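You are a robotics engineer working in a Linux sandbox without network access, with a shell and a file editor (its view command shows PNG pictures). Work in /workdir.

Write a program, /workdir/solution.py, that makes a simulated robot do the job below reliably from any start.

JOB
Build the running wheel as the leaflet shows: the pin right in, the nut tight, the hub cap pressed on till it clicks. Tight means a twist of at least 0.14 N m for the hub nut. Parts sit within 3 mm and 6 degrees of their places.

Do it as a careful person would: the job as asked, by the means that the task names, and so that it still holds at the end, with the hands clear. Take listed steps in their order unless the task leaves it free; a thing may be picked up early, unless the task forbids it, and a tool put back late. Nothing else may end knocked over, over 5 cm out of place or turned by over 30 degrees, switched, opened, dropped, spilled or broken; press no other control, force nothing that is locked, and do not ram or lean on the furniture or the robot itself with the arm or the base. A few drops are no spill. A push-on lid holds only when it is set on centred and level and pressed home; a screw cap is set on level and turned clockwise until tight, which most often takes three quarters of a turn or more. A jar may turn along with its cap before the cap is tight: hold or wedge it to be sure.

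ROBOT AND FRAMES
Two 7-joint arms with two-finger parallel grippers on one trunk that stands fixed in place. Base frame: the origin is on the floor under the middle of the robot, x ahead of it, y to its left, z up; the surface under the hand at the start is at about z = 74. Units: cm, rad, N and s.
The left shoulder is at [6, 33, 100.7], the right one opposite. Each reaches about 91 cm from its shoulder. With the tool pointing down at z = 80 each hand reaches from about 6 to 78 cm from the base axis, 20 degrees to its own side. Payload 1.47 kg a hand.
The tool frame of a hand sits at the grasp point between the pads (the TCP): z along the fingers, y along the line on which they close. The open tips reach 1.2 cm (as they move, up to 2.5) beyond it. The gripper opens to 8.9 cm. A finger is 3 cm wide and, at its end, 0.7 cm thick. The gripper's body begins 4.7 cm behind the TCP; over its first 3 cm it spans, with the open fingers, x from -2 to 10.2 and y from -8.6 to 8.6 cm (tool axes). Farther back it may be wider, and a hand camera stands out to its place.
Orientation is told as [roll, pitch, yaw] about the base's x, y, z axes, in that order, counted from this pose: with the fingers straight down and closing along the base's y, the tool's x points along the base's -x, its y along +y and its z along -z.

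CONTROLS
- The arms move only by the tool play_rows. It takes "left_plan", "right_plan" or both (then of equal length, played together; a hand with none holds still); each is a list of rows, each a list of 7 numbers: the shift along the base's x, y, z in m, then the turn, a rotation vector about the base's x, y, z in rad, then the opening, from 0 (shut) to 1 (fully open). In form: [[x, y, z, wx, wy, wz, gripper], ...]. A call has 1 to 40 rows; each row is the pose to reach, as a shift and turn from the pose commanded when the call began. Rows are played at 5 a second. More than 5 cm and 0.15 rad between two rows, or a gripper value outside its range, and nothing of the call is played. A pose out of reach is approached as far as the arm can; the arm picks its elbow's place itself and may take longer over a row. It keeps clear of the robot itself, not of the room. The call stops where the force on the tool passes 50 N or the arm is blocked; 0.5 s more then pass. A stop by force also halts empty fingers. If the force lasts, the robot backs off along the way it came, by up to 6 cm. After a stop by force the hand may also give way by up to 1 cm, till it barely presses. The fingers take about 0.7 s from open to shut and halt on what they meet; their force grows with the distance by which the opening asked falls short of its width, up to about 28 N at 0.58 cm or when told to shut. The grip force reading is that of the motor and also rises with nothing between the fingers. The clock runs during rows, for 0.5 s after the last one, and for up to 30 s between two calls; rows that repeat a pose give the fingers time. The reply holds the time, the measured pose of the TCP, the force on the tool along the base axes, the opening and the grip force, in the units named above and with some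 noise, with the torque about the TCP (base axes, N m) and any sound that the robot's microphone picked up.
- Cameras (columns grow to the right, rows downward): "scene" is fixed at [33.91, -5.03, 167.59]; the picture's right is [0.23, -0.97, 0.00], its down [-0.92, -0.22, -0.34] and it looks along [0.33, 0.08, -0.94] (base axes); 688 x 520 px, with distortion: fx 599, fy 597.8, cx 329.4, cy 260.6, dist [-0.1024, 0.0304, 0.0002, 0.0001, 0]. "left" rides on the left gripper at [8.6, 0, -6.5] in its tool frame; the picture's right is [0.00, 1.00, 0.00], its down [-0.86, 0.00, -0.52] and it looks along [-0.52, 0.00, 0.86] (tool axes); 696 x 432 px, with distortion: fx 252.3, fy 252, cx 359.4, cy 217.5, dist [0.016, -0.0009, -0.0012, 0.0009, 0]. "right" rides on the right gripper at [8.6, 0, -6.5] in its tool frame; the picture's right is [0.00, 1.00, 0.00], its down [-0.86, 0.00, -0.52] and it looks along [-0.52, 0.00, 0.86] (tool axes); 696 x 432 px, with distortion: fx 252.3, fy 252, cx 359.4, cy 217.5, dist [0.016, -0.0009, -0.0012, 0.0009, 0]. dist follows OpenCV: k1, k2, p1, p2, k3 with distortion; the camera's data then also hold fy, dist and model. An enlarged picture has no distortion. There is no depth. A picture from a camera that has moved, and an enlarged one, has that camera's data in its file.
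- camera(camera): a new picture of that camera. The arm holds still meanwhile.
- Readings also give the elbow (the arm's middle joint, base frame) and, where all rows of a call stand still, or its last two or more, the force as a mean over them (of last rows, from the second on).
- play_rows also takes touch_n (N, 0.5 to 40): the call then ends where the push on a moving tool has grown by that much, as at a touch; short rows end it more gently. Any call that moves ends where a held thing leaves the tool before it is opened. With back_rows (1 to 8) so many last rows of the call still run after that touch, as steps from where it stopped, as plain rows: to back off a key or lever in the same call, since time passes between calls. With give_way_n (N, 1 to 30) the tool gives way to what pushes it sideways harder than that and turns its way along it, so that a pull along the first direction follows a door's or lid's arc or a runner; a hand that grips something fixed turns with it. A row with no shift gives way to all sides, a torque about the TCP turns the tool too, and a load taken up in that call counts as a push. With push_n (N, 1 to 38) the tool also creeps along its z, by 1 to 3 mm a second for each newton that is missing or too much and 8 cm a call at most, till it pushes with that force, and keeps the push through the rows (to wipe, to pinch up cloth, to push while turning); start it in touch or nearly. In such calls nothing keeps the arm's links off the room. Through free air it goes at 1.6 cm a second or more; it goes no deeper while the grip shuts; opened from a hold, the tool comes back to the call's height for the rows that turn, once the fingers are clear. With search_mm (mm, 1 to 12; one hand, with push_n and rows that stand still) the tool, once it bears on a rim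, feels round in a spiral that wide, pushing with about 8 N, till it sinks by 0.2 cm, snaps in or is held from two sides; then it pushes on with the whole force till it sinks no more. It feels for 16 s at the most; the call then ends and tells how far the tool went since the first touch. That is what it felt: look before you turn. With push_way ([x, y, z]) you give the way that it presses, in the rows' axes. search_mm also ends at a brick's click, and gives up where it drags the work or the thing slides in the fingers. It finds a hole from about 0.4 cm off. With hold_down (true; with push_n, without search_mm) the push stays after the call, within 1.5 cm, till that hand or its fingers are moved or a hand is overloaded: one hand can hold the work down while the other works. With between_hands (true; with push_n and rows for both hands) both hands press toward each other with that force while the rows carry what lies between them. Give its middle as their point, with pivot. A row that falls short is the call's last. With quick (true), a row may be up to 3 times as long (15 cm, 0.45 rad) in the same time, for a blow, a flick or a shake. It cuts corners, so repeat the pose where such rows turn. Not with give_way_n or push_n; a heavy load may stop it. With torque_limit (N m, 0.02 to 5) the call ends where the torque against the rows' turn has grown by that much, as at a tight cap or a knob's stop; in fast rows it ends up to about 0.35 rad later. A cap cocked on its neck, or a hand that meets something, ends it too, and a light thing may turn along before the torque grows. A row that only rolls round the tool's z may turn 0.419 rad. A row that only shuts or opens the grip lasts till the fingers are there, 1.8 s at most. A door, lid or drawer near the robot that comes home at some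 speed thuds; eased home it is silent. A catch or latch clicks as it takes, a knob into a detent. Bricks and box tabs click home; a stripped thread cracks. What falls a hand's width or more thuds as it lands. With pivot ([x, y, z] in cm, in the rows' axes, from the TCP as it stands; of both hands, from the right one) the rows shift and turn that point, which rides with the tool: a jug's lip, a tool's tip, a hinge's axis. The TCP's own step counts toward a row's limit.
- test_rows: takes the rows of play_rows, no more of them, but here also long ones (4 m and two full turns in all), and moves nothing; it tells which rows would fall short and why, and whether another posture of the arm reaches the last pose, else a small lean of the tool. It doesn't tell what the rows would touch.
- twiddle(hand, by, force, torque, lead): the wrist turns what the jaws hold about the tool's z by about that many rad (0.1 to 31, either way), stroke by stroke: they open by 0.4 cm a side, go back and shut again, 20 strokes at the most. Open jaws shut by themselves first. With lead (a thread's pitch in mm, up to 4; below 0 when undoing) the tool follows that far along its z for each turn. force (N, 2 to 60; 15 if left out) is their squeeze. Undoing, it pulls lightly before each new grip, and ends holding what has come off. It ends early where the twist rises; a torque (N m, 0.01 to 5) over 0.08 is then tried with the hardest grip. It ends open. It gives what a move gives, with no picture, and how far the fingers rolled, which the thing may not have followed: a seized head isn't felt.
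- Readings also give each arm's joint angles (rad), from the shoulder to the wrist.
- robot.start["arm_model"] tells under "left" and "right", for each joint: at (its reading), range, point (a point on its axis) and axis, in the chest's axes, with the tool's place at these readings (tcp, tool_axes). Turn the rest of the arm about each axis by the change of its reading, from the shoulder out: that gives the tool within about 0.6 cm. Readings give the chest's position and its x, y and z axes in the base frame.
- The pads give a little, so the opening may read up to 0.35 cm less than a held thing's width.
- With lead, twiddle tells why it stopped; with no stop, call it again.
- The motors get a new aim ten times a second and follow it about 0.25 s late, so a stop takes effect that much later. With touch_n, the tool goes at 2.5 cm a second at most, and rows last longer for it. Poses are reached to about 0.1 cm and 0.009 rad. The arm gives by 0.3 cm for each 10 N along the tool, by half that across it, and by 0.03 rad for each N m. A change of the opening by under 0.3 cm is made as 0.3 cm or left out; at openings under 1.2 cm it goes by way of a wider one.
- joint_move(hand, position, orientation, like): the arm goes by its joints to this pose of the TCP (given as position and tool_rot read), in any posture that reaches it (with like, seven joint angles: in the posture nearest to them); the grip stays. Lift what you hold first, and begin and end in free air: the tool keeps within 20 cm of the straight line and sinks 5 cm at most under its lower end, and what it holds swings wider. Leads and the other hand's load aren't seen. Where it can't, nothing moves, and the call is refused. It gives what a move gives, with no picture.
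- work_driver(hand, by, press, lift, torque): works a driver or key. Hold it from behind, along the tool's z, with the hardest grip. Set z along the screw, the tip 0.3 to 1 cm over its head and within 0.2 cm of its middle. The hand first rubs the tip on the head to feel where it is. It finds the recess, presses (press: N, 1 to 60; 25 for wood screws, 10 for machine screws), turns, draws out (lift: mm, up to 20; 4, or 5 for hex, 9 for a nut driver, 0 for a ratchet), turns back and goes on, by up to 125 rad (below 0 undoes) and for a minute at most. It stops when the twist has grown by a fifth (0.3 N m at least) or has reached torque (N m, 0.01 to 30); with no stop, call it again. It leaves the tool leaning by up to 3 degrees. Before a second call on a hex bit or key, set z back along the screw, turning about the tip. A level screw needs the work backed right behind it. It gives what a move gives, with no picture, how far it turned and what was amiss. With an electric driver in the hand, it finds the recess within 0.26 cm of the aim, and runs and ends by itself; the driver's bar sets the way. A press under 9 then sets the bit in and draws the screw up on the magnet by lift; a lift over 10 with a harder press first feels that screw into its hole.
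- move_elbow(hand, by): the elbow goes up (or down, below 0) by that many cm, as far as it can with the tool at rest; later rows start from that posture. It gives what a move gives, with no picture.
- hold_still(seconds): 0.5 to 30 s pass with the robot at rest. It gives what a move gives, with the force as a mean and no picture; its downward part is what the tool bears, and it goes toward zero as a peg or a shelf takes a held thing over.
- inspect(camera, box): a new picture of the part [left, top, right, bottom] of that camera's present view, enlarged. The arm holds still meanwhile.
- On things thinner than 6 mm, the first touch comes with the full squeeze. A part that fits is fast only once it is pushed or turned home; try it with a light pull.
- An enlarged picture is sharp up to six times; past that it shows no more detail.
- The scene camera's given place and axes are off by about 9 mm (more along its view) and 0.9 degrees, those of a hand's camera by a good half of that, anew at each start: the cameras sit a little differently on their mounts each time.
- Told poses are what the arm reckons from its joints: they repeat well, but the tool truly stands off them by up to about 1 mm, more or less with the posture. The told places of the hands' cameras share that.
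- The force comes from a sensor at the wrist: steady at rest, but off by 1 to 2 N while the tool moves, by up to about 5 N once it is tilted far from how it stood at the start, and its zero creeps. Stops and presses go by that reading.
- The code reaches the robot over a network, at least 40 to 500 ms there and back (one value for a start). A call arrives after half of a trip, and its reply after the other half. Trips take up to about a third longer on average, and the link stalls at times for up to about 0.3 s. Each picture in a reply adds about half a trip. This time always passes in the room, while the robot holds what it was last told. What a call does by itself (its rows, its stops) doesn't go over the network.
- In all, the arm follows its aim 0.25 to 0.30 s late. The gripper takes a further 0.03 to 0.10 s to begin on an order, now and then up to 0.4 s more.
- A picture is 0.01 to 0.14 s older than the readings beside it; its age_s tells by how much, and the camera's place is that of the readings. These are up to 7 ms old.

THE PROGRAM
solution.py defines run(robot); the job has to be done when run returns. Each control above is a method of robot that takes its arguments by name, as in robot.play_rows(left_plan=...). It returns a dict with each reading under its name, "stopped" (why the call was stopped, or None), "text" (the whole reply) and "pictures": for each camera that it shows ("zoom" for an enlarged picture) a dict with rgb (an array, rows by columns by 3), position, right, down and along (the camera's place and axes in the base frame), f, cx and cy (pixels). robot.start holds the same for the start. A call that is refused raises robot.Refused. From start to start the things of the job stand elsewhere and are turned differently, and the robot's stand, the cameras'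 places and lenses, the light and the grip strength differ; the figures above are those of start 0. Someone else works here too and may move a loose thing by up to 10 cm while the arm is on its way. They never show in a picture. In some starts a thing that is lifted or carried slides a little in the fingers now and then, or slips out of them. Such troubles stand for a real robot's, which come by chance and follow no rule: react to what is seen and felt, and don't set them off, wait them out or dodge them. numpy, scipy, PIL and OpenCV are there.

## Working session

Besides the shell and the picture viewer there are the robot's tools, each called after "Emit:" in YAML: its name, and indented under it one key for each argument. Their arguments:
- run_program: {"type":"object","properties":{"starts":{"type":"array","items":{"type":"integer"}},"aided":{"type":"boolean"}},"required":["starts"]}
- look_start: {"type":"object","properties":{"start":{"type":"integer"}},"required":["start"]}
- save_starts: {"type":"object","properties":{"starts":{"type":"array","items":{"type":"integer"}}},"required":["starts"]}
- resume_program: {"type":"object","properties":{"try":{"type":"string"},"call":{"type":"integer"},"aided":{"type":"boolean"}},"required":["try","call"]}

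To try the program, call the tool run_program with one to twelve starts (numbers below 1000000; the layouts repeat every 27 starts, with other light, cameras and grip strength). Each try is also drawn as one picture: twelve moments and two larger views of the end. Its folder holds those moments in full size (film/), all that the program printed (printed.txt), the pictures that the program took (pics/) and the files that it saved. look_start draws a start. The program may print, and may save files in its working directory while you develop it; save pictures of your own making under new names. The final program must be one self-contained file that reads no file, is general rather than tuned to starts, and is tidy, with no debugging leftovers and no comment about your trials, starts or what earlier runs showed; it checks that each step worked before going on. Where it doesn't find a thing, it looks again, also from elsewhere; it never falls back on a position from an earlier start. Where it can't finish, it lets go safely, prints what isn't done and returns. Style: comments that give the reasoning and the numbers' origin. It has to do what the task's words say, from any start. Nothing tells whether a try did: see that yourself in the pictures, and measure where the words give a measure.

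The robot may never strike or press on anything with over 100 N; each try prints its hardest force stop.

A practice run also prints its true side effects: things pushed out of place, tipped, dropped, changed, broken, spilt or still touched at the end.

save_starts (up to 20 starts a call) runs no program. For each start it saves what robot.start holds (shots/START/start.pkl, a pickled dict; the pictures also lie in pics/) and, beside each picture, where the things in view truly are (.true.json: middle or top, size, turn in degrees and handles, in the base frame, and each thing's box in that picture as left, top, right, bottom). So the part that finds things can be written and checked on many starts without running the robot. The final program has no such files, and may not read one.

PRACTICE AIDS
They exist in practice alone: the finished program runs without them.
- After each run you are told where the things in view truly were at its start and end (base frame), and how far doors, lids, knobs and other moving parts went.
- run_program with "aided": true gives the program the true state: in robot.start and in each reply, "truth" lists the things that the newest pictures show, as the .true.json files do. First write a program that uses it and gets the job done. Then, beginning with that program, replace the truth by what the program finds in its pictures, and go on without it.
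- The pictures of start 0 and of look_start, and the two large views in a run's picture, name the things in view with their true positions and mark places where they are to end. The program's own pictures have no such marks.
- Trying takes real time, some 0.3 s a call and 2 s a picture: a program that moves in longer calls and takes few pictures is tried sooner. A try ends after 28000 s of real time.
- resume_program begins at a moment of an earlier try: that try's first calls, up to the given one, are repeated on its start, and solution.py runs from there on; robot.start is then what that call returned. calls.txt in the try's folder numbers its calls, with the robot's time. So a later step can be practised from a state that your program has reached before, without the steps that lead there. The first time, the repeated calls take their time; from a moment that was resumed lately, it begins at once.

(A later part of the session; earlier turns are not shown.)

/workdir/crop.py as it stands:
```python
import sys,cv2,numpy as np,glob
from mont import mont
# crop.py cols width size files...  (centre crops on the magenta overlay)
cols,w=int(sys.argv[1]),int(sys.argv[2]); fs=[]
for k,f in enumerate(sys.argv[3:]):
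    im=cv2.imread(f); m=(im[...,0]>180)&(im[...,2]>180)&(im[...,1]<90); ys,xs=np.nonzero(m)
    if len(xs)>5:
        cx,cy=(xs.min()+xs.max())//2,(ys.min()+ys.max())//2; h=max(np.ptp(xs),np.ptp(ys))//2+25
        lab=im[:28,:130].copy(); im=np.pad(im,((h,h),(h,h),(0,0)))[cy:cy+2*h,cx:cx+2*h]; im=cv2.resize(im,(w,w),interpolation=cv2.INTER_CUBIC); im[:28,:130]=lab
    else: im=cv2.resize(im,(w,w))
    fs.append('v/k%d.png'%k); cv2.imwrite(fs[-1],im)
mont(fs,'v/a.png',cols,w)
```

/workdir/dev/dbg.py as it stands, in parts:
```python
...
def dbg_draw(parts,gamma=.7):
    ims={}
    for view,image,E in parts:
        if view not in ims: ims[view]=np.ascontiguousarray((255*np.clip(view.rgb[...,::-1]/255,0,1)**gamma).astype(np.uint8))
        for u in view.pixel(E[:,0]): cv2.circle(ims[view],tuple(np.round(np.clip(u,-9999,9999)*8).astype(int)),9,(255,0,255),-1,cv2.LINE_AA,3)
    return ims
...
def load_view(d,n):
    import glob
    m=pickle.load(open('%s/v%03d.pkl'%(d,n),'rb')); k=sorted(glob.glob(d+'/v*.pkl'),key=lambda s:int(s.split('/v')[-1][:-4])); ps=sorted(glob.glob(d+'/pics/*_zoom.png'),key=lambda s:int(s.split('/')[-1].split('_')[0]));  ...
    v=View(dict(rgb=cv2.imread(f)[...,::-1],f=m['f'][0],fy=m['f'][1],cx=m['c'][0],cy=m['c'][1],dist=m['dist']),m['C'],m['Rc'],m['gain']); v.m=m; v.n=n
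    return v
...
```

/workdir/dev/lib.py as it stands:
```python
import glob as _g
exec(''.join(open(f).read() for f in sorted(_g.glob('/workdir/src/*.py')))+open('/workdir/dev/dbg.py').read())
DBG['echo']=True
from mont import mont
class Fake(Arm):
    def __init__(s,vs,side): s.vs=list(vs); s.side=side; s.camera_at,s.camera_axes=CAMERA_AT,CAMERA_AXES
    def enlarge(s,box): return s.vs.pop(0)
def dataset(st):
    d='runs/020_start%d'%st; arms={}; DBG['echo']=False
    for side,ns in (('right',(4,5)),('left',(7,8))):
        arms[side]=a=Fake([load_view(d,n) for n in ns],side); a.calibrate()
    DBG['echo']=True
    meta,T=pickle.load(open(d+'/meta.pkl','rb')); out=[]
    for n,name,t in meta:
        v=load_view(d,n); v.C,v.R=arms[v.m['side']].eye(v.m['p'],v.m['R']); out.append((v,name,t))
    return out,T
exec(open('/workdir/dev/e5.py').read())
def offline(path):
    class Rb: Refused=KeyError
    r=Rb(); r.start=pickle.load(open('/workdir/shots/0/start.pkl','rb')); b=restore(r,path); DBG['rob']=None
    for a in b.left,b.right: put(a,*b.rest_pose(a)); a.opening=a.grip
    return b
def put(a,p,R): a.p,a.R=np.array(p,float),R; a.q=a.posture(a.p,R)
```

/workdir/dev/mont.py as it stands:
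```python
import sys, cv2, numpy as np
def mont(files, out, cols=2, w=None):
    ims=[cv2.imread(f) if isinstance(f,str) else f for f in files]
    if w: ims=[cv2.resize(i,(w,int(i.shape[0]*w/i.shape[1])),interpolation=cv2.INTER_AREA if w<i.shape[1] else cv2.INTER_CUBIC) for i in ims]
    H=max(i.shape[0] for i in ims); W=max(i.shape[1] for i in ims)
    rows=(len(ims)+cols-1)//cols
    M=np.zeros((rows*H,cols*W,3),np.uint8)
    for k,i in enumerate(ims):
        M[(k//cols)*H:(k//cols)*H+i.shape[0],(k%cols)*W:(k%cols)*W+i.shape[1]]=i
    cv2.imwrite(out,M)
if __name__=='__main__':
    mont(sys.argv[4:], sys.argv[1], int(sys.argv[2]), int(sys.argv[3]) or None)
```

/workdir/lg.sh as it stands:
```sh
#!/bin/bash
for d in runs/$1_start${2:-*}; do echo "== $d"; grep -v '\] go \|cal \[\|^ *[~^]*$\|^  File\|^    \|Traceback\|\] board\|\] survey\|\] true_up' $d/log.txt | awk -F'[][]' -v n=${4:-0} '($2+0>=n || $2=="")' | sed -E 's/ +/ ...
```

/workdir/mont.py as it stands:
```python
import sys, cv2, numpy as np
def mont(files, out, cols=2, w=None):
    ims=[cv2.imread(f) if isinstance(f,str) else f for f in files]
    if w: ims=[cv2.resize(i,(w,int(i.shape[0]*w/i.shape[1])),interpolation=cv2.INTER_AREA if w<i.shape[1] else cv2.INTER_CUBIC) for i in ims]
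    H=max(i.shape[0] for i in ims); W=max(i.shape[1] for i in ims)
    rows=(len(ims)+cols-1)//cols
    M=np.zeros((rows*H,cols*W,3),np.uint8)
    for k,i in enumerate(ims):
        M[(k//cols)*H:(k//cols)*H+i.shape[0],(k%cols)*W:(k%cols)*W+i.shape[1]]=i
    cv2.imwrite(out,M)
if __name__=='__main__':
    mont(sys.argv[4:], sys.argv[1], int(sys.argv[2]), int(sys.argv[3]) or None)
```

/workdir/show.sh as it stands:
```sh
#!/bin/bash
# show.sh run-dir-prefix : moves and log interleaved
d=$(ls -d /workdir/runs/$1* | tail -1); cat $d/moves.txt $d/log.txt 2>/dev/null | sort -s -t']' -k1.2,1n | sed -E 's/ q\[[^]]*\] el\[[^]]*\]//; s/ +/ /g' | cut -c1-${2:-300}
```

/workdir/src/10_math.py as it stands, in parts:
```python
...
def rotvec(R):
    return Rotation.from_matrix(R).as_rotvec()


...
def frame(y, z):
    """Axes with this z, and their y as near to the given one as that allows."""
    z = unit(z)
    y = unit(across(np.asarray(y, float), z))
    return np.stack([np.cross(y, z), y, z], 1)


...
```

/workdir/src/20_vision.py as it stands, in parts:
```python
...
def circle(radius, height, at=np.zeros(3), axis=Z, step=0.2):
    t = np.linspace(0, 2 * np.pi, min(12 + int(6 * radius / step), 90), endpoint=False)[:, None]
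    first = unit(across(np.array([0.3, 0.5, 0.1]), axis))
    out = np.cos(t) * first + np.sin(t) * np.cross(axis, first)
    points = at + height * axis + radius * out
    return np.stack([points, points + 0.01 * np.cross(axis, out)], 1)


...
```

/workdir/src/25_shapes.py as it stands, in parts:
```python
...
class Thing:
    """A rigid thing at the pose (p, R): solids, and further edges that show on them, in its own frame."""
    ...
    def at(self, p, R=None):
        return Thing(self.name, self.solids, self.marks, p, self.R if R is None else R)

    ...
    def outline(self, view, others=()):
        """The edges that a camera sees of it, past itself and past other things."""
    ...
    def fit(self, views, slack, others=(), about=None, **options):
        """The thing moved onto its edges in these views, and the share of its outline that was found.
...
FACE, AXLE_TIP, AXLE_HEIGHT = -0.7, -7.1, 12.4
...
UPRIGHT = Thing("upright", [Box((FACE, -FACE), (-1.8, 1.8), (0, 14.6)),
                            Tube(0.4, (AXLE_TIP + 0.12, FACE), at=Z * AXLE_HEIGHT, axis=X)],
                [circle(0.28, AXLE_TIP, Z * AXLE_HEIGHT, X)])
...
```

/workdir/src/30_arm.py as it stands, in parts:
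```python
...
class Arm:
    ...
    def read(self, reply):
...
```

Emit:
run_program:
  starts: [32,7,4]
  aided: true

```text
start 32: the program ran to its end; ended at 467 s after 370 calls; force stops 0; side effects: runner upright is still touched; picture: runs/027_start32/film.png
truly, at the start (base frame, cm): wheel upright middle [63.7, -4.2, 79.8], turned -90.0 degrees; locking pin middle [46.0, -3.7, 74.6], turned -69.0 degrees; nylon washer middle [70.5, -12.2, 75.9], turned -90.0 degrees; nylon washer middle [70.5, -18.7, 75.9], turned -90.0 degrees; axle spacer middle [59.5, -9.4, 75.5], turned -85.0 degrees; ball bearing middle [64.5, -12.2, 76.0], turned -90.0 degrees; ball bearing middle [64.5, -18.7, 76.0], turned -90.0 degrees; wheel drum middle [59.3, 31.0, 78.0], turned 89.0 degrees; hub nut middle [60.3, -20.9, 75.6], turned -16.0 degrees; hub cap middle [45.2, -21.5, 74.8], turned -89.0 degrees; blue t-shirt middle [73.2, -38.7, 77.5], its own corners (two of the hem, then the upper outer ends) [[65.5, -39.4, 74.5], [72.7, -38.5, 74.5], [78.3, -48.8, 74.5], [67.8, -31.2, 74.5]], the middle of its top edge [81.8, -41.1, 74.9], 20% lying open; laundry basket middle [73.0, -40.0, 78.0], turned -90.0 degrees; running wheel work board middle [63.0, 9.3, 75.1], turned -90.0 degrees; wheel foot middle [64.0, 9.3, 77.1], turned -90.0 degrees
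truly, at the end (base frame, cm): wheel upright middle [65.0, 9.3, 83.2], turned -90.0 degrees; locking pin middle [68.2, 8.1, 77.7], turned -90.0 degrees; nylon washer middle [70.5, -12.2, 75.9], turned -90.0 degrees; nylon washer middle [67.3, 9.3, 88.4], turned -90.0 degrees; axle spacer middle [66.5, 9.3, 88.4], turned -90.0 degrees; ball bearing middle [59.6, 9.5, 77.0], turned -81.0 degrees; ball bearing middle [64.5, -18.7, 76.0], turned -90.0 degrees; wheel drum middle [59.3, 31.0, 78.0], turned 89.0 degrees; hub nut middle [60.3, -20.9, 75.6], turned -16.0 degrees; hub cap middle [45.2, -21.5, 74.8], turned -89.0 degrees; wheel foot middle [64.2, 9.3, 77.1], turned -90.0 degrees; running wheel work board middle [63.0, 9.3, 75.1], turned -90.0 degrees; leaflet middle [89.3, 8.1, 87.3], turned -90.0 degrees

start 7: the program ran to its end; ended at 180 s after 112 calls; force stops 0; side effects: runner upright is still touched; picture: runs/027_start7/film.png
truly, at the start (base frame, cm): wheel upright middle [68.7, -9.2, 79.8], turned -90.0 degrees; locking pin middle [54.5, -16.6, 75.4], turned -33.0 degrees; nylon washer middle [75.5, -17.2, 75.9], turned -90.0 degrees; nylon washer middle [75.5, -23.7, 75.9], turned -90.0 degrees; axle spacer middle [80.6, -9.8, 75.5], turned 67.0 degrees; ball bearing middle [69.5, -17.2, 76.0], turned -90.0 degrees; ball bearing middle [69.5, -23.7, 76.0], turned -90.0 degrees; wheel drum middle [73.1, 26.9, 78.0], turned -167.0 degrees; hub nut middle [62.5, -29.4, 75.6], turned -77.0 degrees; hub cap middle [56.0, -31.6, 74.8], turned 92.0 degrees; running wheel work board middle [68.0, 4.3, 75.1], turned -90.0 degrees; wheel foot middle [69.0, 4.3, 77.1], turned -90.0 degrees
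truly, at the end (base frame, cm): wheel upright middle [35.3, -20.0, 104.3], turned -90.0 degrees; locking pin middle [54.5, -16.6, 75.4], turned -33.0 degrees; nylon washer middle [75.5, -17.2, 75.9], turned -90.0 degrees; nylon washer middle [75.5, -23.7, 75.9], turned -90.0 degrees; axle spacer middle [80.6, -9.8, 75.5], turned 67.0 degrees; ball bearing middle [69.5, -17.2, 76.0], turned -90.0 degrees; ball bearing middle [69.5, -23.7, 76.0], turned -90.0 degrees; wheel drum middle [73.1, 26.9, 78.0], turned -167.0 degrees; hub nut middle [62.5, -29.4, 75.6], turned -77.0 degrees; hub cap middle [56.0, -31.6, 74.8], turned 92.0 degrees; wheel foot middle [69.0, 4.3, 77.1], turned -90.0 degrees; running wheel work board middle [68.0, 4.3, 75.1], turned -90.0 degrees; leaflet middle [96.5, 2.3, 87.3], turned -88.0 degrees
EXC

start 4: the program ran to its end; ended at 543 s after 375 calls; force stops 0; side effects: runner upright is still touched; runner spacer is still touched; picture: runs/027_start4/film.png
truly, at the start (base frame, cm): wheel upright middle [63.7, -9.2, 79.8], turned -90.0 degrees; locking pin middle [51.8, -11.3, 76.1], turned -90.0 degrees; nylon washer middle [70.5, -17.2, 75.9], turned -90.0 degrees; nylon washer middle [70.5, -23.7, 75.9], turned -90.0 degrees; axle spacer middle [74.7, 0.2, 75.5], turned 60.0 degrees; ball bearing middle [64.5, -17.2, 76.0], turned -90.0 degrees; ball bearing middle [64.5, -23.7, 76.0], turned -90.0 degrees; wheel drum middle [67.1, 24.8, 78.0], turned -13.0 degrees; hub nut middle [56.9, -25.4, 75.6], turned -4.0 degrees; hub cap middle [44.9, -23.8, 74.8], turned 96.0 degrees; wheel foot middle [64.0, 4.3, 77.1], turned -90.0 degrees; running wheel work board middle [63.0, 4.3, 75.1], turned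 -90.0 degrees
truly, at the end (base frame, cm): wheel upright middle [65.1, 4.2, 83.2], turned -90.0 degrees; locking pin middle [68.2, 3.1, 77.7], turned -90.0 degrees; nylon washer middle [67.5, 4.2, 88.5], turned -90.0 degrees; nylon washer middle [70.5, -23.7, 75.9], turned -90.0 degrees; axle spacer middle [52.9, 4.2, 89.5], turned -80.0 degrees; ball bearing middle [64.5, -17.2, 76.0], turned -90.0 degrees; ball bearing middle [64.5, -23.7, 76.0], turned -90.0 degrees; wheel drum middle [67.1, 24.8, 78.0], turned -13.0 degrees; hub nut middle [56.9, -25.4, 75.6], turned -4.0 degrees; hub cap middle [44.9, -23.8, 74.8], turned 96.0 degrees; wheel foot middle [64.2, 4.2, 77.1], turned -90.0 degrees; running wheel work board middle [63.0, 4.3, 75.1], turned -90.0 degrees; leaflet middle [91.1, 10.0, 87.3], turned -86.0 degrees
EXC
```

```bash
cd /workdir; ./lg.sh 027 '*' 130 50 | grep -v 'grip \|above'
```

```text
== runs/027_start32
[55] load upright [-9.37 -0.03 0.66] moved [-0.02 -0.03 -0.07] turned [-0.1 -1.17 0.05] share 0.95 op 3.60 n 1
[59] load upright [-9.4 -0.06 0.7 ] moved [-0.03 -0.03 0.04] turned [-0.03 0.07 0.16] share 0.93 op 3.60 n 1
[67] hole upright [67.92 11.12 82.45] [-0.01 -0.08 -0.13] 1.00
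[67] hole foot [68.01 12.5 77.44] [ 0.07 -0.15 -0.26] 1.00
[71] socket 0 0 [-0.05 -0.06 3.18] [ 0.1 -0.4 -1.2]
[75] socket 1 0 [-0. 0.02 3.36] [-0.1 -0.4 -0.1]
[80] socket -1 0 [ 0.07 -0.02 0.03] [-1.4 -1.2 2.8]
[80] slid 0.00
[83] T wheel upright [64.7, 9.3, 83.2] -90.00 90
[83] T wheel foot [63.9, 9.3, 77.1] -90.00 0
[83] SAVED s1
[90] examine pin [47.17 -6.66 74.96] tilt 85.0 yaw -68.4 share 0.76 err [ 0.03 -0.09 0.09] (5 yaw -69.0)
[101] load pin [ 4.25 -0.01 1.97] moved [-0.13 -0.01 0.18] turned [-0.1 0.08 -0.18] share 0.72 op 0.60 n 10
[112] examine pin [40.31 -4.51 74.85] tilt 85.2 yaw 0.2 share 0.85 err [-0.08 -0.03 -0.01] (5 yaw 0.0)
[117] steady upright [67.86 9.44 75.64] tilt 0.1 yaw -0.1 share 0.85 err [-0.04 0.14 -0.26] (90 yaw -90.0)
[123] held [ 0.16 -0.14 -0.05] [-2.89 0.4 12.17]
[129] stand upright [67.8 9.2 75.78] tilt 1.9 yaw -0.1 share 0.64 err [ 0.04 -0.05 -0.02] (89 yaw -90.0)
[129] [-0.32 1.91 -0.12]
[141] load pin [0.26 0.01 2.28] moved [ 0.02 0.01 -0.01] turned [-0.1 -0.34 -0.23] share 0.92 op 1.56 n 1
[147] load pin [0.21 0.02 2.3 ] moved [-0.05 0.01 0.02] turned [ 0.02 -0.41 0.06] share 0.88 op 1.56 n 1
[147] hole [67.97 6.31 77.73] [0.18 0.31 0.03] 1.00
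[151] pin out 0.86 [-1.4 -4.2 0.8]
[155] pin pushed [-0.1 -0.23 -0.02] [ 0. -1.8 -0.1]
[159] pin seen [ 0.02 -0.18 0.02] 0.81
[161] T wheel upright [64.9, 9.3, 83.2] -90.00 89
[161] T locking pin [68.0, 8.2, 77.7] -90.00 0
[161] T wheel foot [64.0, 9.3, 77.1] -90.00 0
[161] SAVED s2
[167] examine washer [ 70.47 -18.7 75.91] tilt 1.2 yaw 0.2 share 0.97 err [-0.03 0. 0.01] (0 yaw -90.0)
[179] load washer [-0.04 0. 2.1 ] moved [-0.05 0. 0.07] turned [-0.05 1.42 0. ] share 0.80 op 2.48 n 10
[186] load washer [-0.06 0. 2.14] moved [-0.03 -0. 0.03] turned [ 0.02 -0.09 -0. ] share 0.91 op 2.48 n 1
[186] tip [-0.01 0.02 0.07] 0.74 [61.1 9.31 88.47]
[190] entered 1.19 [-0.5 -0.8 -0.5]
[191] slid 5.60 [-0.3 -1.2 1.6]
[195] home -0.04 [ 0. -0.5 -0.5]
[199] seen [ 0.2 -0.01 0.02] 0.86
[201] T wheel upright [64.9, 9.3, 83.2] -90.00 89
[201] T nylon washer [70.5, -12.2, 75.9] -90.00 0
[201] T nylon washer [67.3, 9.3, 88.5] -90.00 89
[201] SAVED s_washer
[208] examine spacer [59.48 -9.4 75.54] tilt 1.2 yaw -1.9 share 0.88 err [-0.02 -0. 0.04] (0 yaw -85.0)
[219] TROUBLE the fingers did not close on the spacer
[225] examine spacer [59.78 -8.61 76. ] tilt 23.3 yaw -117.6 share 0.34 err [4.48 6.29 0.5 ] (0 yaw -86.0)
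[234] examine spacer [ 55.23 -14.9 75.45] tilt 1.2 yaw 0.1 share 0.84 err [-0.07 -0. -0.05] (0 yaw -86.0)
[247] load spacer [-0.17 0. 2.16] moved [-0.16 0. 0.14] turned [-0.01 0.29 0. ] share 1.00 op 1.52 n 1
[248] refused it found no way there; nothing moved
[255] load spacer [-0.26 0. 2.27] moved [-0.09 0. 0.1 ] turned [-0.07 1.15 0. ] share 1.00 op 1.52 n 1
[255] tip [-0.05 -0.06 0.13] 0.97 [61.05 9.25 88.61]
[259] entered 0.91 [ 0.9 0.3 -3.2]
[260] slid 5.01 [-2.9 -0.1 -4.7]
[264] home 0.11 [-0.3 -0.6 -0.4]
[268] seen [ 0.09 -0. -0.01] 0.84
[270] T wheel upright [65.0, 9.2, 83.2] -90.00 89
[270] T axle spacer [66.6, 9.2, 88.5] -90.00 89
[270] SAVED s_spacer
[277] examine bearing [ 64.48 -12.22 76.03] tilt 1.6 yaw -4.8 share 0.91 err [-0.02 -0.02 0.03] (0 yaw -90.0)
[290] load bearing [-0.38 0.01 2.33] moved [-0.33 0.01 0.34] turned [ 0.16 -2.04 0. ] share 0.85 op 2.16 n 10
[291] refused it found no way there; nothing moved
[298] load bearing [-0.37 0.01 2.32] moved [ 0.01 -0. -0.01] turned [ 0.07 -0.54 0. ] share 0.98 op 2.16 n 1
[298] tip [ 0.14 -0.08 0.23] 0.60 [61.2 9.17 88.84]
[302] entered 0.27 [-0.1 -0.7 -0.6]
[309] load bearing [-0.37 0.01 2.33] moved [-0. 0. 0.01] turned [ 0.07 -0.01 0. ] share 0.95 op 2.16 n 1
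[309] tip [0.19 0.16 0.14] 0.57 [61.39 9.33 88.97]
[312] entered 0.12 [-0.2 -0.4 -0.6]
[319] load bearing [-0.36 0.01 2.31] moved [ 0.01 0. -0.01] turned [ 0.08 -0.67 0. ] share 0.92 op 2.16 n 1
[319] tip [0.02 0.5 0.49] 0.43 [61.41 9.83 89.47]
[319] TROUBLE the axle's tip was not seen
[326] load bearing [-0.35 0.01 2.3 ] moved [ 0.01 0. -0.01] turned [0.1 0.11 0. ] share 0.95 op 2.16 n 1
[326] tip [-0.2 0.19 0.05] 0.70 [61.18 9.52 89.02]
[330] entered 0.31 [-0.1 -0.9 -0.7]
[337] load bearing [-0.34 0.01 2.29] moved [ 0.02 0. -0.01] turned [ 0.1 -0.44 0.01] share 0.93 op 2.16 n 1
[337] tip [ 0.12 -0.12 0.24] 0.81 [61.31 9.4 89.26]
[341] entered 0.17 [ 0. -0.6 -0.6]
[348] load bearing [-0.33 0.01 2.28] moved [ 0.01 0. -0.01] turned [ 0.08 -0.83 0. ] share 0.92 op 2.16 n 1
[348] tip [0.1 0.45 0.32] 0.49 [61.41 9.85 89.59]
[348] TROUBLE the axle's tip was not seen
[355] load bearing [-0.31 0.01 2.25] moved [ 0.02 -0. -0.03] turned [ 0.03 -0.08 0. ] share 0.92 op 2.16 n 1
[355] tip [0.19 0.47 0.3 ] 0.56 [61.49 9.87 89.56]
[359] entered 1.15 [-1.7 0.1 2.2]
[360] slid 2.89 [-2. -0.7 2.4]
[364] home -1.51 [-0.6 0.5 2.1]
[368] seen [-0.45 0.01 0.01] 0.56
[370] T wheel upright [65.0, 9.3, 83.2] -90.00 90
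[370] T ball bearing [59.6, 9.5, 77.0] -81.00 90
[370] T ball bearing [64.5, -18.7, 76.0] -90.00 0
[370] SAVED s_bearing
[370] wall 1460.90
== runs/027_start4
[60] examine foot [68. 4.27 75.93] tilt 0.6 yaw 0.1 share 0.69 err [-0.01 -0.03 -0. ] (0 yaw -90.0)
[67] examine upright [56.31 -9.22 76.69] tilt 91.6 yaw 0.0 share 0.77 err [-0. -0.02 -0.11] (0 yaw -90.0)
[78] load upright [-9.42 -0.01 1.03] moved [-0.15 -0.01 0.34] turned [-0.33 -0.02 -0.06] share 0.86 op 3.60 n 2
[82] load upright [-9.4 -0.04 0.73] moved [ 0.02 -0.03 -0.3 ] turned [-0.12 -1.17 0.11] share 0.86 op 3.60 n 1
[90] hole upright [68. 6.04 82.81] [ 0.06 -0.03 0.23] 1.00
[90] hole foot [68.11 7.45 77.7 ] [ 0.12 -0.02 -0. ] 1.00
[94] socket 0 0 [0.09 0. 0.05] [ 1.9 1.1 -1.2]
[94] slid 0.00
[97] T wheel upright [64.9, 4.3, 83.2] -90.00 90
[97] T wheel foot [64.0, 4.3, 77.1] -90.00 0
[97] SAVED s1
[104] examine pin [ 51.69 -14.43 76. ] tilt 89.0 yaw -89.8 share 0.69 err [-0.13 -0.04 -0.15] (0 yaw -90.0)
[109] steady upright [68.08 4.26 75.9 ] tilt 0.1 yaw -0.1 share 0.67 err [-0.02 -0.05 -0. ] (90 yaw -90.0)
[114] held [ 0.11 -0.03 0.03] [-2.64 1.97 12.37]
[120] stand upright [67.63 4.11 75.73] tilt 2.7 yaw -0.2 share 0.74 err [-0.22 -0.04 -0.02] (89 yaw -90.0)
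[120] [-0.3 2.69 -0.15]
[132] load pin [ 0.22 -0.01 2.06] moved [ 0.01 -0.01 0.02] turned [-0.06 0.21 -0.15] share 1.02 op 1.57 n 1
[138] load pin [ 0.14 -0.01 2.11] moved [-0.08 -0.01 0.05] turned [ 0.02 -0.74 0.04] share 0.92 op 1.57 n 1
[138] hole [68.07 1.03 77.68] [ 0.45 0.12 -0.02] 1.00
[142] pin out 0.73 [-0.7 -2.4 0.1]
[146] pin pushed [ 0.04 -0.05 -0.06] [-3. -8.8 1.4]
[150] pin seen [ 0.04 -0.15 0.01] 0.92
[152] T wheel upright [65.0, 4.2, 83.2] -90.00 89
[152] T locking pin [68.2, 3.1, 77.7] -90.00 0
[152] T wheel foot [64.2, 4.2, 77.1] -90.00 0
[152] SAVED s2
[158] examine washer [ 70.44 -17.22 75.83] tilt 0.3 yaw -1.9 share 0.95 err [-0.06 -0.02 -0.07] (0 yaw -90.0)
[170] load washer [ 0.03 -0. 2.22] moved [-0.04 -0. 0.14] turned [-0.13 1.53 0. ] share 0.95 op 2.48 n 1
[178] load washer [-0.02 -0. 2.28] moved [-0.05 0. 0.06] turned [-0.06 -0.05 0. ] share 0.99 op 2.48 n 1
[178] tip [ 0.04 -0.05 0.01] 0.53 [61.17 4.15 88.46]
[178] TROUBLE the axle's tip was not seen
[185] load washer [-0.05 -0. 2.31] moved [-0.03 -0. 0.03] turned [-0.08 -0.21 0. ] share 0.96 op 2.48 n 1
[185] tip [-0.09 -0.05 -0.11] 0.59 [61.03 4.15 88.34]
[189] entered 0.39 [-0.4 -0.2 -1.8]
[196] load washer [-0.06 -0. 2.32] moved [-0.01 0. 0.01] turned [-0.05 -0.11 0. ] share 0.98 op 2.48 n 1
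[196] tip [-0.08 -0. 0.04] 0.50 [60.95 4.15 88.39]
[196] TROUBLE the axle's tip was not seen
[203] load washer [-0.06 -0. 2.32] moved [-0. 0. 0.] turned [-0.05 0.01 0. ] share 0.97 op 2.48 n 1
[203] tip [0.08 0. 0.25] 0.73 [61.11 4.16 88.59]
[207] entered 1.02 [ 0.8 0.5 -4.8]
[208] slid 5.43 [-1.8 -0.3 -3.9]
[212] home 0.11 [-1.5 -0.9 -1.8]
[216] seen [ 0.21 -0.02 0.05] 0.86
[218] T wheel upright [65.1, 4.2, 83.2] -90.00 89
[218] T nylon washer [67.4, 4.2, 88.5] -90.00 89
[218] T nylon washer [70.5, -23.7, 75.9] -90.00 0
[218] SAVED s_washer
[225] examine spacer [42.8 -9.76 74.48] tilt 1.2 yaw -2.4 share 0.88 err [-0.1 -0.06 -0.12] (0 yaw -2.0)
[236] load spacer [-0.35 -0.01 2.44] moved [-0.35 -0.01 0.39] turned [-0.01 1.41 0. ] share 0.97 op 1.60 n 2
[237] refused it found no way there; nothing moved
[244] load spacer [-0.35 -0.01 2.44] moved [-0. 0. 0.] turned [-0.06 0.41 0. ] share 0.89 op 1.60 n 1
[244] tip [ 0. -0.02 0.03] 0.96 [61.11 4.14 88.62]
[247] entered 0.47 [-0.9 -0.8 -1.8]
[254] load spacer [-0.36 -0.01 2.45] moved [-0. 0. 0.] turned [-0. -0.12 -0. ] share 0.93 op 1.60 n 1
[254] tip [ 0.01 -0.01 0.01] 0.96 [61.13 4.13 88.63]
[258] entered 0.48 [-0.7 -0.6 -1.7]
[265] load spacer [-0.35 -0. 2.44] moved [ 0. 0. -0.] turned [ 0.05 0.15 -0. ] share 0.93 op 1.60 n 1
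[265] tip [ 0.02 -0. -0.04] 0.93 [61.15 4.13 88.59]
[269] entered 0.47 [-0.8 -0.5 -1.9]
[270] TROUBLE the spacer did not go on the axle
[277] load spacer [-0.35 -0. 2.44] moved [ 0. -0. -0.] turned [ 0.07 0.04 -0. ] share 0.90 op 1.60 n 1
[277] tip [-0.07 0.01 0.08] 0.87 [61.07 4.14 88.67]
[281] entered 0.55 [-2.4 -0.2 -1.9]
[288] load spacer [-0.35 -0.01 2.44] moved [ 0. -0. -0.] turned [-0.03 -0.22 0. ] share 0.92 op 1.60 n 1
[288] tip [-0.02 0. 0.07] 0.92 [61.05 4.14 88.73]
[292] entered 0.55 [-2.1 -0.5 -2.1]
[299] load spacer [-0.35 -0. 2.44] moved [-0. 0. 0.] turned [ 0.01 -0.2 -0. ] share 0.97 op 1.60 n 1
[299] tip [ 0.03 -0.01 -0.07] 0.90 [61.08 4.14 88.66]
[302] entered 0.55 [-1.4 -0.3 -2.1]
[303] TROUBLE the spacer did not go on the axle
[310] load spacer [-0.35 -0. 2.44] moved [-0. 0. 0.] turned [ 0.09 -0.03 -0. ] share 0.95 op 1.60 n 1
[310] tip [ 0.05 -0. -0.04] 0.94 [61.13 4.14 88.62]
[314] entered 0.48 [-1. -0.9 -2.2]
[321] load spacer [-0.35 -0.01 2.44] moved [ 0. -0. -0.] turned [0.01 0.03 0. ] share 0.95 op 1.60 n 1
[321] tip [ 0.04 0.01 -0.03] 0.98 [61.17 4.15 88.6 ]
[325] entered 0.43 [-0.6 -0.7 -1.8]
[332] load spacer [-0.35 -0.01 2.44] moved [-0. -0.01 -0. ] turned [-0.07 -0.01 0.01] share 0.84 op 1.60 n 10
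[332] tip [-0.01 -0.02 -0.01] 0.94 [61.17 4.12 88.59]
[334] entered 0.46 [-2.6 -0.9 -1.2]
[335] TROUBLE the spacer did not go on the axle
[342] load spacer [-0.36 -0.01 2.44] moved [-0. 0. 0.] turned [-0.01 0.05 -0. ] share 0.89 op 1.60 n 1
[342] tip [-0. 0.02 -0.02] 0.98 [61.17 4.14 88.57]
[346] entered 0.44 [-0.8 -0.8 -2. ]
[353] load spacer [-0.35 -0. 2.44] moved [ 0. 0. -0.] turned [-0.02 -0.35 -0. ] share 0.95 op 1.60 n 1
[353] tip [-0.16 -0.01 0.16] 0.95 [61.01 4.13 88.74]
[357] entered 0.61 [-1. -0.8 -2.1]
[364] load spacer [-0.36 -0. 2.44] moved [-0. 0. 0.] turned [-0.01 0.03 -0. ] share 0.93 op 1.60 n 1
[364] tip [ 0.11 -0. -0.08] 1.00 [61.12 4.13 88.65]
[366] entered 0.51 [-1.1 -0.1 -2.1]
[367] TROUBLE the spacer did not go on the axle
[374] load spacer [-0.35 -0.01 2.43] moved [ 0. -0.01 -0.01] turned [-0.01 0.14 0. ] share 0.92 op 1.60 n 1
[374] tip [ 0.02 0. -0.17] 0.41 [61.14 4.13 88.48]
[374] TROUBLE the axle's tip was not seen
<run_path>.Trouble: the axle's tip was not seen
[375] wall 1496.70
== runs/027_start7
[53] TROUBLE the upright slipped out of the fingers
[61] examine foot [72.75 4.26 75.61] tilt 0.2 yaw -0.0 share 0.81 err [-0.24 -0.04 -0.28] (0 yaw -90.0)
[68] examine upright [61.34 -9.12 76.61] tilt 91.2 yaw 0.1 share 0.87 err [ 0. 0.09 -0.14] (0 yaw -90.0)
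[81] load upright [-9.24 -0.01 0.76] moved [ 0.01 -0.01 -0.05] turned [-0.04 -0.89 -0.04] share 0.96 op 3.59 n 1
[85] load upright [-9.28 -0.03 1.76] moved [-0.04 -0.01 1.01] turned [-0.34 5.82 -0.28] share 0.60 op 3.59 n 10
[93] hole upright [73.23 6.35 84.9 ] [-0.31 0.33 -1.29] 0.13
[93] TROUBLE the upright was not seen where it should be
[100] examine foot [72.77 4.23 75.65] tilt 0.4 yaw -0.2 share 0.81 err [-0.23 -0.07 -0.24] (0 yaw -90.0)
[100] TROUBLE no free way for the right arm to [70. 4. 93.]
[106] examine foot [72.79 4.22 75.56] tilt 0.3 yaw -0.2 share 0.88 err [-0.2 -0.07 -0.32] (0 yaw -90.0)
[106] TROUBLE no free way for the right arm to [70. 4. 93.]
[112] examine foot [72.77 4.22 75.62] tilt 0.3 yaw -0.2 share 0.82 err [-0.23 -0.07 -0.26] (0 yaw -90.0)
[112] TROUBLE no free way for the right arm to [70. 4. 93.]
<run_path>.Trouble: no free way for the right arm to [70. 4. 93.]
[112] wall 228.42
```

```bash
cd /workdir
rm -f v/a.png; python3 crop.py 4 380 runs/027_start4/f175.jpg runs/027_start4/f182.jpg runs/027_start4/f241.jpg runs/027_start32/f295.jpg runs/027_start4/f178.jpg runs/027_start4/f185.jpg runs/027_start4/f244.jpg runs/027_start32/f298.jpg runs/027_start7/f081.jpg runs/027_start7/f085.jpg runs/027_start7/f089.jpg runs/027_start7/f092.jpg
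```

```text
(no output)
```

View /workdir/v/a.png

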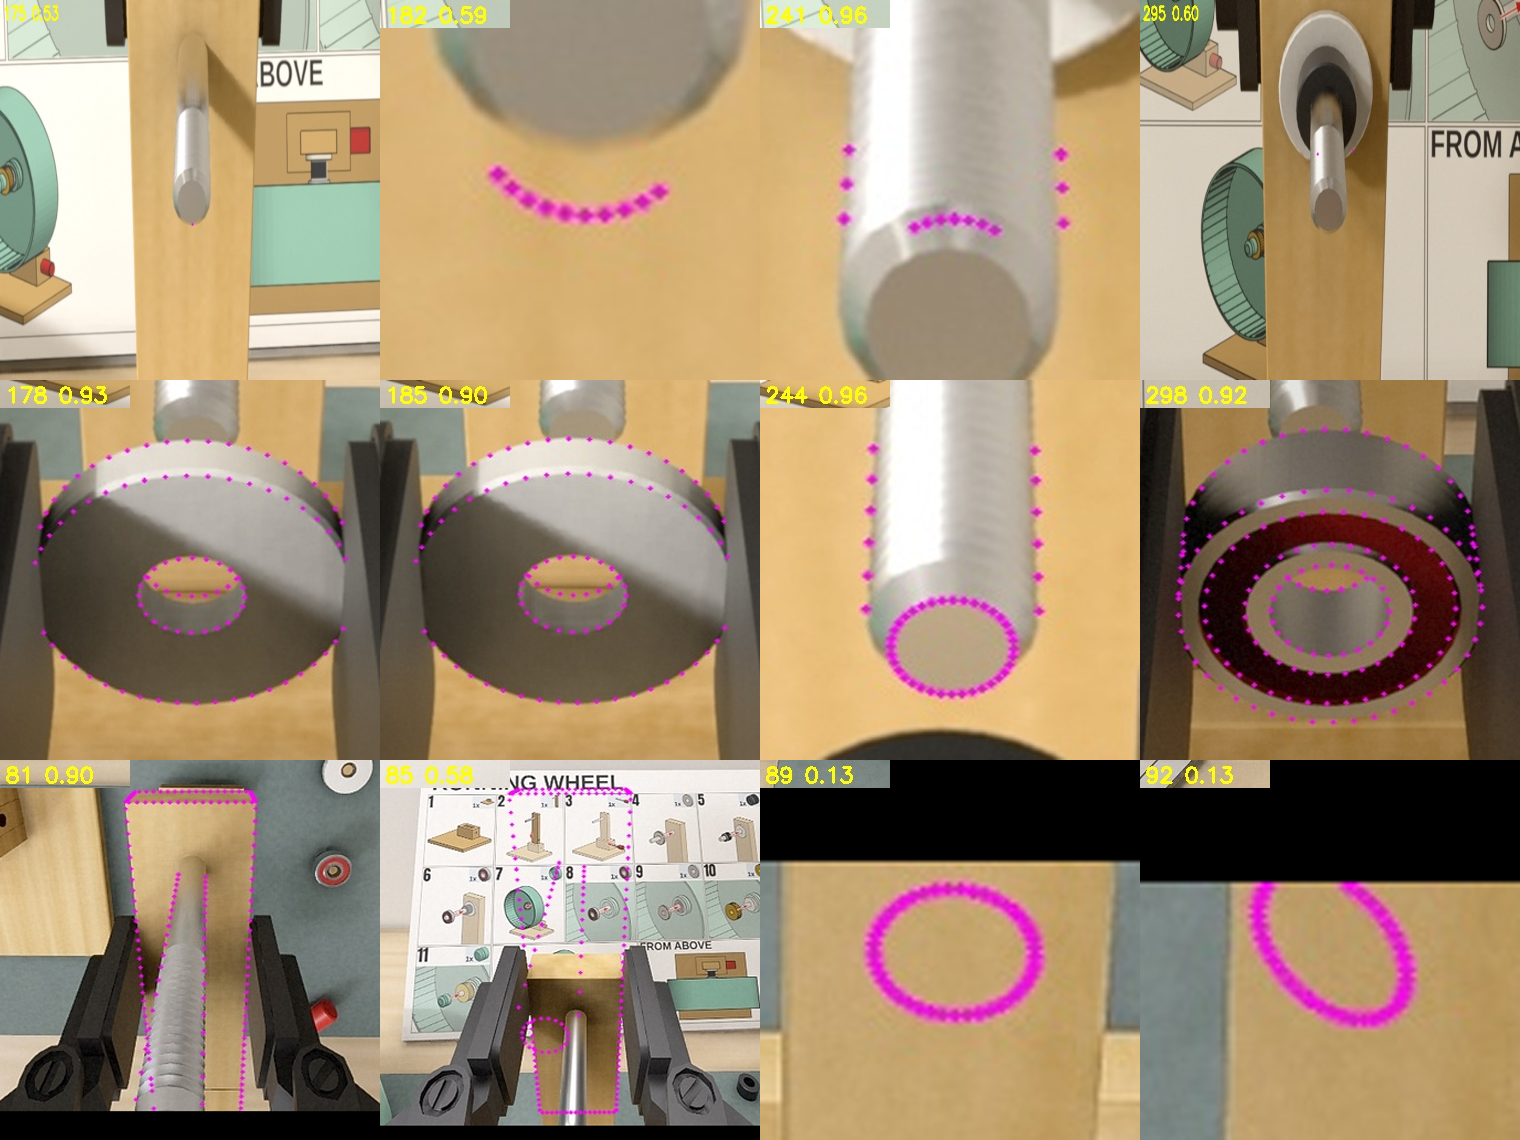

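```bash
cd /workdir; ./show.sh 027_start7 260 | awk -F'[][]' '$2>=46 && $2<=53 || $2>=74 && $2<=86' | sed -E 's/ y\[[^]]*\]//'; echo; ./show.sh 026_start7 260 | awk -F'[][]' '$2>=45 && $2<=51'| sed -E 's/ y\[[^]]*\]//'; echo;  ./show.sh 025_start7 260 | awk -F'[][]' '$2>=45 && $2<=51'| sed -E 's/ y\[[^]]*\]//'
```

```text
[46] above upright [61.31 -9.13 76.59] tilt 90.0 yaw -0.1 share 0.70 err [-0.09 0.04 -0.01] (true tilt 0 yaw -90.0)
[47] 72.2 r p[69.73 -9.05 82.48] z[ 0.17 0. -0.99] op 5.00 F[-0.2 -0.4 0. ] T[ 0.06 -0.03 0.01] 
[48] 75.2 r p[70.3 -9.31 78.8 ] z[ 0.17 0. -0.99] op 5.00 F[ 0.2 -0.7 0.3] T[0.11 0.03 0.01] 
[49] 76.3 r p[70.36 -9.16 78.82] z[ 0.17 0. -0.99] op 5.00 F[ 0.1 -0.1 0.6] T[0.02 0.03 0. ] 
[50] 77.4 r p[70.21 -9.12 78.94] z[ 0.18 0. -0.98] op 5.00 F[ 0.3 -0.3 0.1] T[0.04 0.03 0. ] 
[51] 78.9 r p[70.24 -9.17 78.91] z[ 0.18 0. -0.98] op 3.59 F[ 0.31 -0.23 0.35] T[ 0.03 0.03 -0.01] 
[52] 80.4 r p[70.23 -9.14 80.45] z[ 0.18 0. -0.98] op 2.83 F[ 0.3 -0.3 0.1] T[0.04 0.03 0.01] 
[53] 81.0 r p[70.21 -9.14 80.43] z[ 0.18 0. -0.98] op 0.00 F[ 0. -0.2 0. ] T[0.03 0.01 0. ] stopped in row 1 (right hand): the held thing left the tool; the commanded pose is now the measured one
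[53] TROUBLE the upright slipped out of the fingers
[74] 115.4 r p[70.11 -9.12 78.68] z[ 0.18 0. -0.98] op 5.00 F[-0.2 -0.3 0.1] T[ 0.05 -0.03 0. ] 
[75] 116.4 r p[70.3 -9.16 78.78] z[ 0.17 0. -0.98] op 5.00 F[-0.1 -0.6 0.3] T[ 0.09 -0.01 0.01] 
[76] 117.5 r p[70.22 -9.05 78.87] z[ 0.17 0. -0.98] op 5.00 F[ 0.1 -0.4 0.1] T[0.06 0.01 0. ] 
[77] 119.1 r p[70.24 -9.07 78.99] z[ 0.17 0. -0.98] op 3.59 F[ 0.12 -0.51 1.33] T[-0.04 0.25 0.02] 
[78] 120.6 r p[70.27 -9.08 80.42] z[ 0.17 0.01 -0.98] op 3.59 F[-0.1 -0.5 -1.2] T[ 0.08 -0.03 0.01] 
[79] 122.3 r p[70.26 -9.11 86.98] z[ 0.17 0.01 -0.98] op 3.59 F[ 0.3 -0.3 -0.9] T[0.05 0.03 0. ] 
[80] 123.6 r p[70.27 -9.11 86.94] z[ 0.18 0.01 -0.98] op 3.59 F[ 0.29 -0.27 -0.78] T[0.04 0.03 0. ] 
[81] load upright [-9.24 -0.01 0.76] moved [ 0.01 -0.01 -0.05] turned [-0.04 -0.89 -0.04] share 0.96 op 3.59 n 1
[81] go right [70.27 4.24 93.23] 1 2.00
[82] 126.0 r p[66.27 -9.12 94.87] z[ 0.18 0.01 -0.98] op 3.59 F[ 0.1 -0.3 0.1] T[ 0.05 0.03 -0.01] 
[83] 130.1 r p[70.25 4.29 93.22] z[0.98 0. 0.19] op 3.59 F[ 0.6 -0.1 0.3] T[0. 0. 0.02] 
[84] 131.4 r p[70.28 4.26 93.22] z[0.98 0. 0.19] op 3.59 F[0.8 0.11 0.64] T[ 0.03 -0.02 0.05] 
[85] load upright [-9.28 -0.03 1.76] moved [-0.04 -0.01 1.01] turned [-0.34 5.82 -0.28] share 0.60 op 3.59 n 10
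[86] 134.1 r p[70.35 4.18 93.24] z[ 0.99 -0. 0.17] op 3.59 F[ 1.2 -0.4 0.7] T[-0.04 -0.08 0.03] stopped in row 2 (right hand): the force on the tool changed by as much as was asked; the commanded pose now lies on the row's line, as far along as 
[86] go left [72.56 24.15 92.18] 0 2.00

[45] 71.1 r p[69.68 -9.13 82.32] z[ 0.18 -0. -0.98] op 5.00 F[0.9 0.2 0.6] T[-0.03 0.12 -0.01] 
[46] 73.4 r p[70.35 -9.28 78.87] z[ 0.17 -0.01 -0.99] op 5.00 F[ 0.5 -0.2 0.4] T[0.02 0.07 0. ] 
[47] 74.5 r p[70.26 -9.1 78.9 ] z[ 0.17 0. -0.99] op 5.00 F[ 0.2 -0.2 0.2] T[0.05 0.03 0. ] 
[48] 75.7 r p[70.32 -9.2 78.79] z[ 0.17 0. -0.99] op 5.00 F[ 0.4 -0.1 -0.2] T[ 0.02 0.05 -0.01] 
[49] 77.2 r p[70.32 -9.2 78.8 ] z[ 0.17 0. -0.99] op 3.59 F[ 0.21 -0.06 0.05] T[0.03 0. 0. ] 
[50] 78.7 r p[70.32 -9.24 80.34] z[ 0.17 0. -0.98] op 0.00 F[ 0.1 -0.5 0. ] T[0.08 0.02 0.01] stopped in row 3 (right hand): the held thing left the tool; the commanded pose is now the measured one
[51] 80.3 r p[70.26 -9.27 86.85] z[ 0.17 0. -0.99] op 0.00 F[ 0.5 -0.4 0.5] T[0.07 0.08 0. ] 
[51] Traceback (most recent call last):
[51] wall 78.15

[45] 68.2 r p[69.7 -9.14 82.32] z[ 0.18 -0. -0.98] op 5.00 F[-0.6 -0.5 0.2] T[ 0.07 -0.09 0.01] 
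[46] 70.5 r p[70.32 -9.17 78.9 ] z[ 0.17 0. -0.99] op 5.00 F[0.4 0.1 0.6] T[-0.02 0.08 0.01] 
[47] 72.2 r p[70.3 -9.17 78.88] z[ 0.17 -0. -0.99] op 3.59 F[ 0.25 -0.38 0.31] T[ 0.05 -0.01 0. ] 
[48] 73.7 r p[70.28 -9.18 80.43] z[ 0.17 -0. -0.98] op 3.59 F[ 0.3 0. -0.6] T[ 0. 0.03 -0.01] 
[49] 75.3 r p[70.25 -9.19 86.81] z[ 0.17 -0. -0.99] op 3.59 F[ 0.1 0.3 -1.3] T[-0.05 0. -0.02] 
[50] 76.7 r p[70.29 -9.19 86.85] z[ 0.17 -0. -0.98] op 3.59 F[ 0.31 -0.21 -0.75] T[ 0.06 -0.01 0. ] 
[51] load upright [-9.3 0.02 0.73] moved [-0.02 0.02 0.02] turned [-0.22 -0.56 -0.23] share 1.00 op 3.59 n 1
[51] go right [70.51 4.26 93.31] 1 2.00
```

```bash
cd /workdir; cat > dev/t3.py <<'EOF'
import sys,re; sys.path.insert(0,'.')
exec(open('dev/lib.py').read())
import glob
k=0
for d,B in (('027_start32',(63,9.3)),('027_start4',(63,4.3)),('027_start7',(68,4.3)),('026_start4',(63,4.3)),('024_start27',(63,9.3))):
    d='runs/'+d; L=open(d+'/log.txt').read(); n=int(re.search(r'\[(\d+)\] examine upright',L).group(1)); na=int(re.search(r'\[(\d+)\] above upright',L).group(1))
    ns=[m for m in sorted(int(f[-7:-4]) for f in glob.glob(d+'/v*.pkl')) if m<=n][-2:]
    vs=[load_view(d,m) for m in ns]
    u=UPRIGHT.at([B[0]-6.6,B[1]-13.5,76.6],frame(Y,X))
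    box=Thing('b',UPRIGHT.solids[:1]).at(u.p,u.R)
    b,s=box.fit(vs,[1,1,1,5,5,5]); print(d,'box',(b.p-u.p),np.degrees(rotvec(b.R@u.R.T)),round(s,2),end=' ')
    t,s=Thing('t',[],[circle(.28,AXLE_TIP,Z*AXLE_HEIGHT,X,.05)]).at(u.p,u.R).fit(vs,[1,1,1,0,0,0],sweep=[.4,.4,.4],reaches=(5,3,3)); print('tip',t.p-u.p,round(s,2))
    if k==0:
        ims=list(dbg_draw([(v,0,u.outline(v)) for v in vs]).values()); 
        for i,im in enumerate(ims): cv2.imwrite('v/t%d.jpg'%i,im)
    k+=1
os.system('python3 crop.py 2 800 v/t0.jpg v/t1.jpg')
EOF
rm -f v/a.png; python3 dev/t3.py
```

```text
runs/027_start32 box [-0.01 -0.01 -0.19] [-0.11 -0.57  0.17] 0.78 tip [ 0.16  0.03 -0.  ] 0.94
runs/027_start4 box [-0.09 -0.02 -0.29] [-0.62 -0.24  0.07] 0.83 tip [ 0.12 -0.   -0.17] 0.96
runs/027_start7 box [-0.16  0.09 -0.31] [-0.09 -1.2  -0.05] 0.91 tip [0.05 0.05 0.04] 1.0
runs/026_start4 box [-0.11 -0.05 -0.31] [ 0.2  -0.13  0.07] 0.8 tip [ 0.1   0.01 -0.19] 0.86
runs/024_start27 box [-0.01 -0.08 -0.21] [-0.25 -0.58 -0.12] 0.79 tip [ 0.17 -0.1  -0.03] 1.0
```

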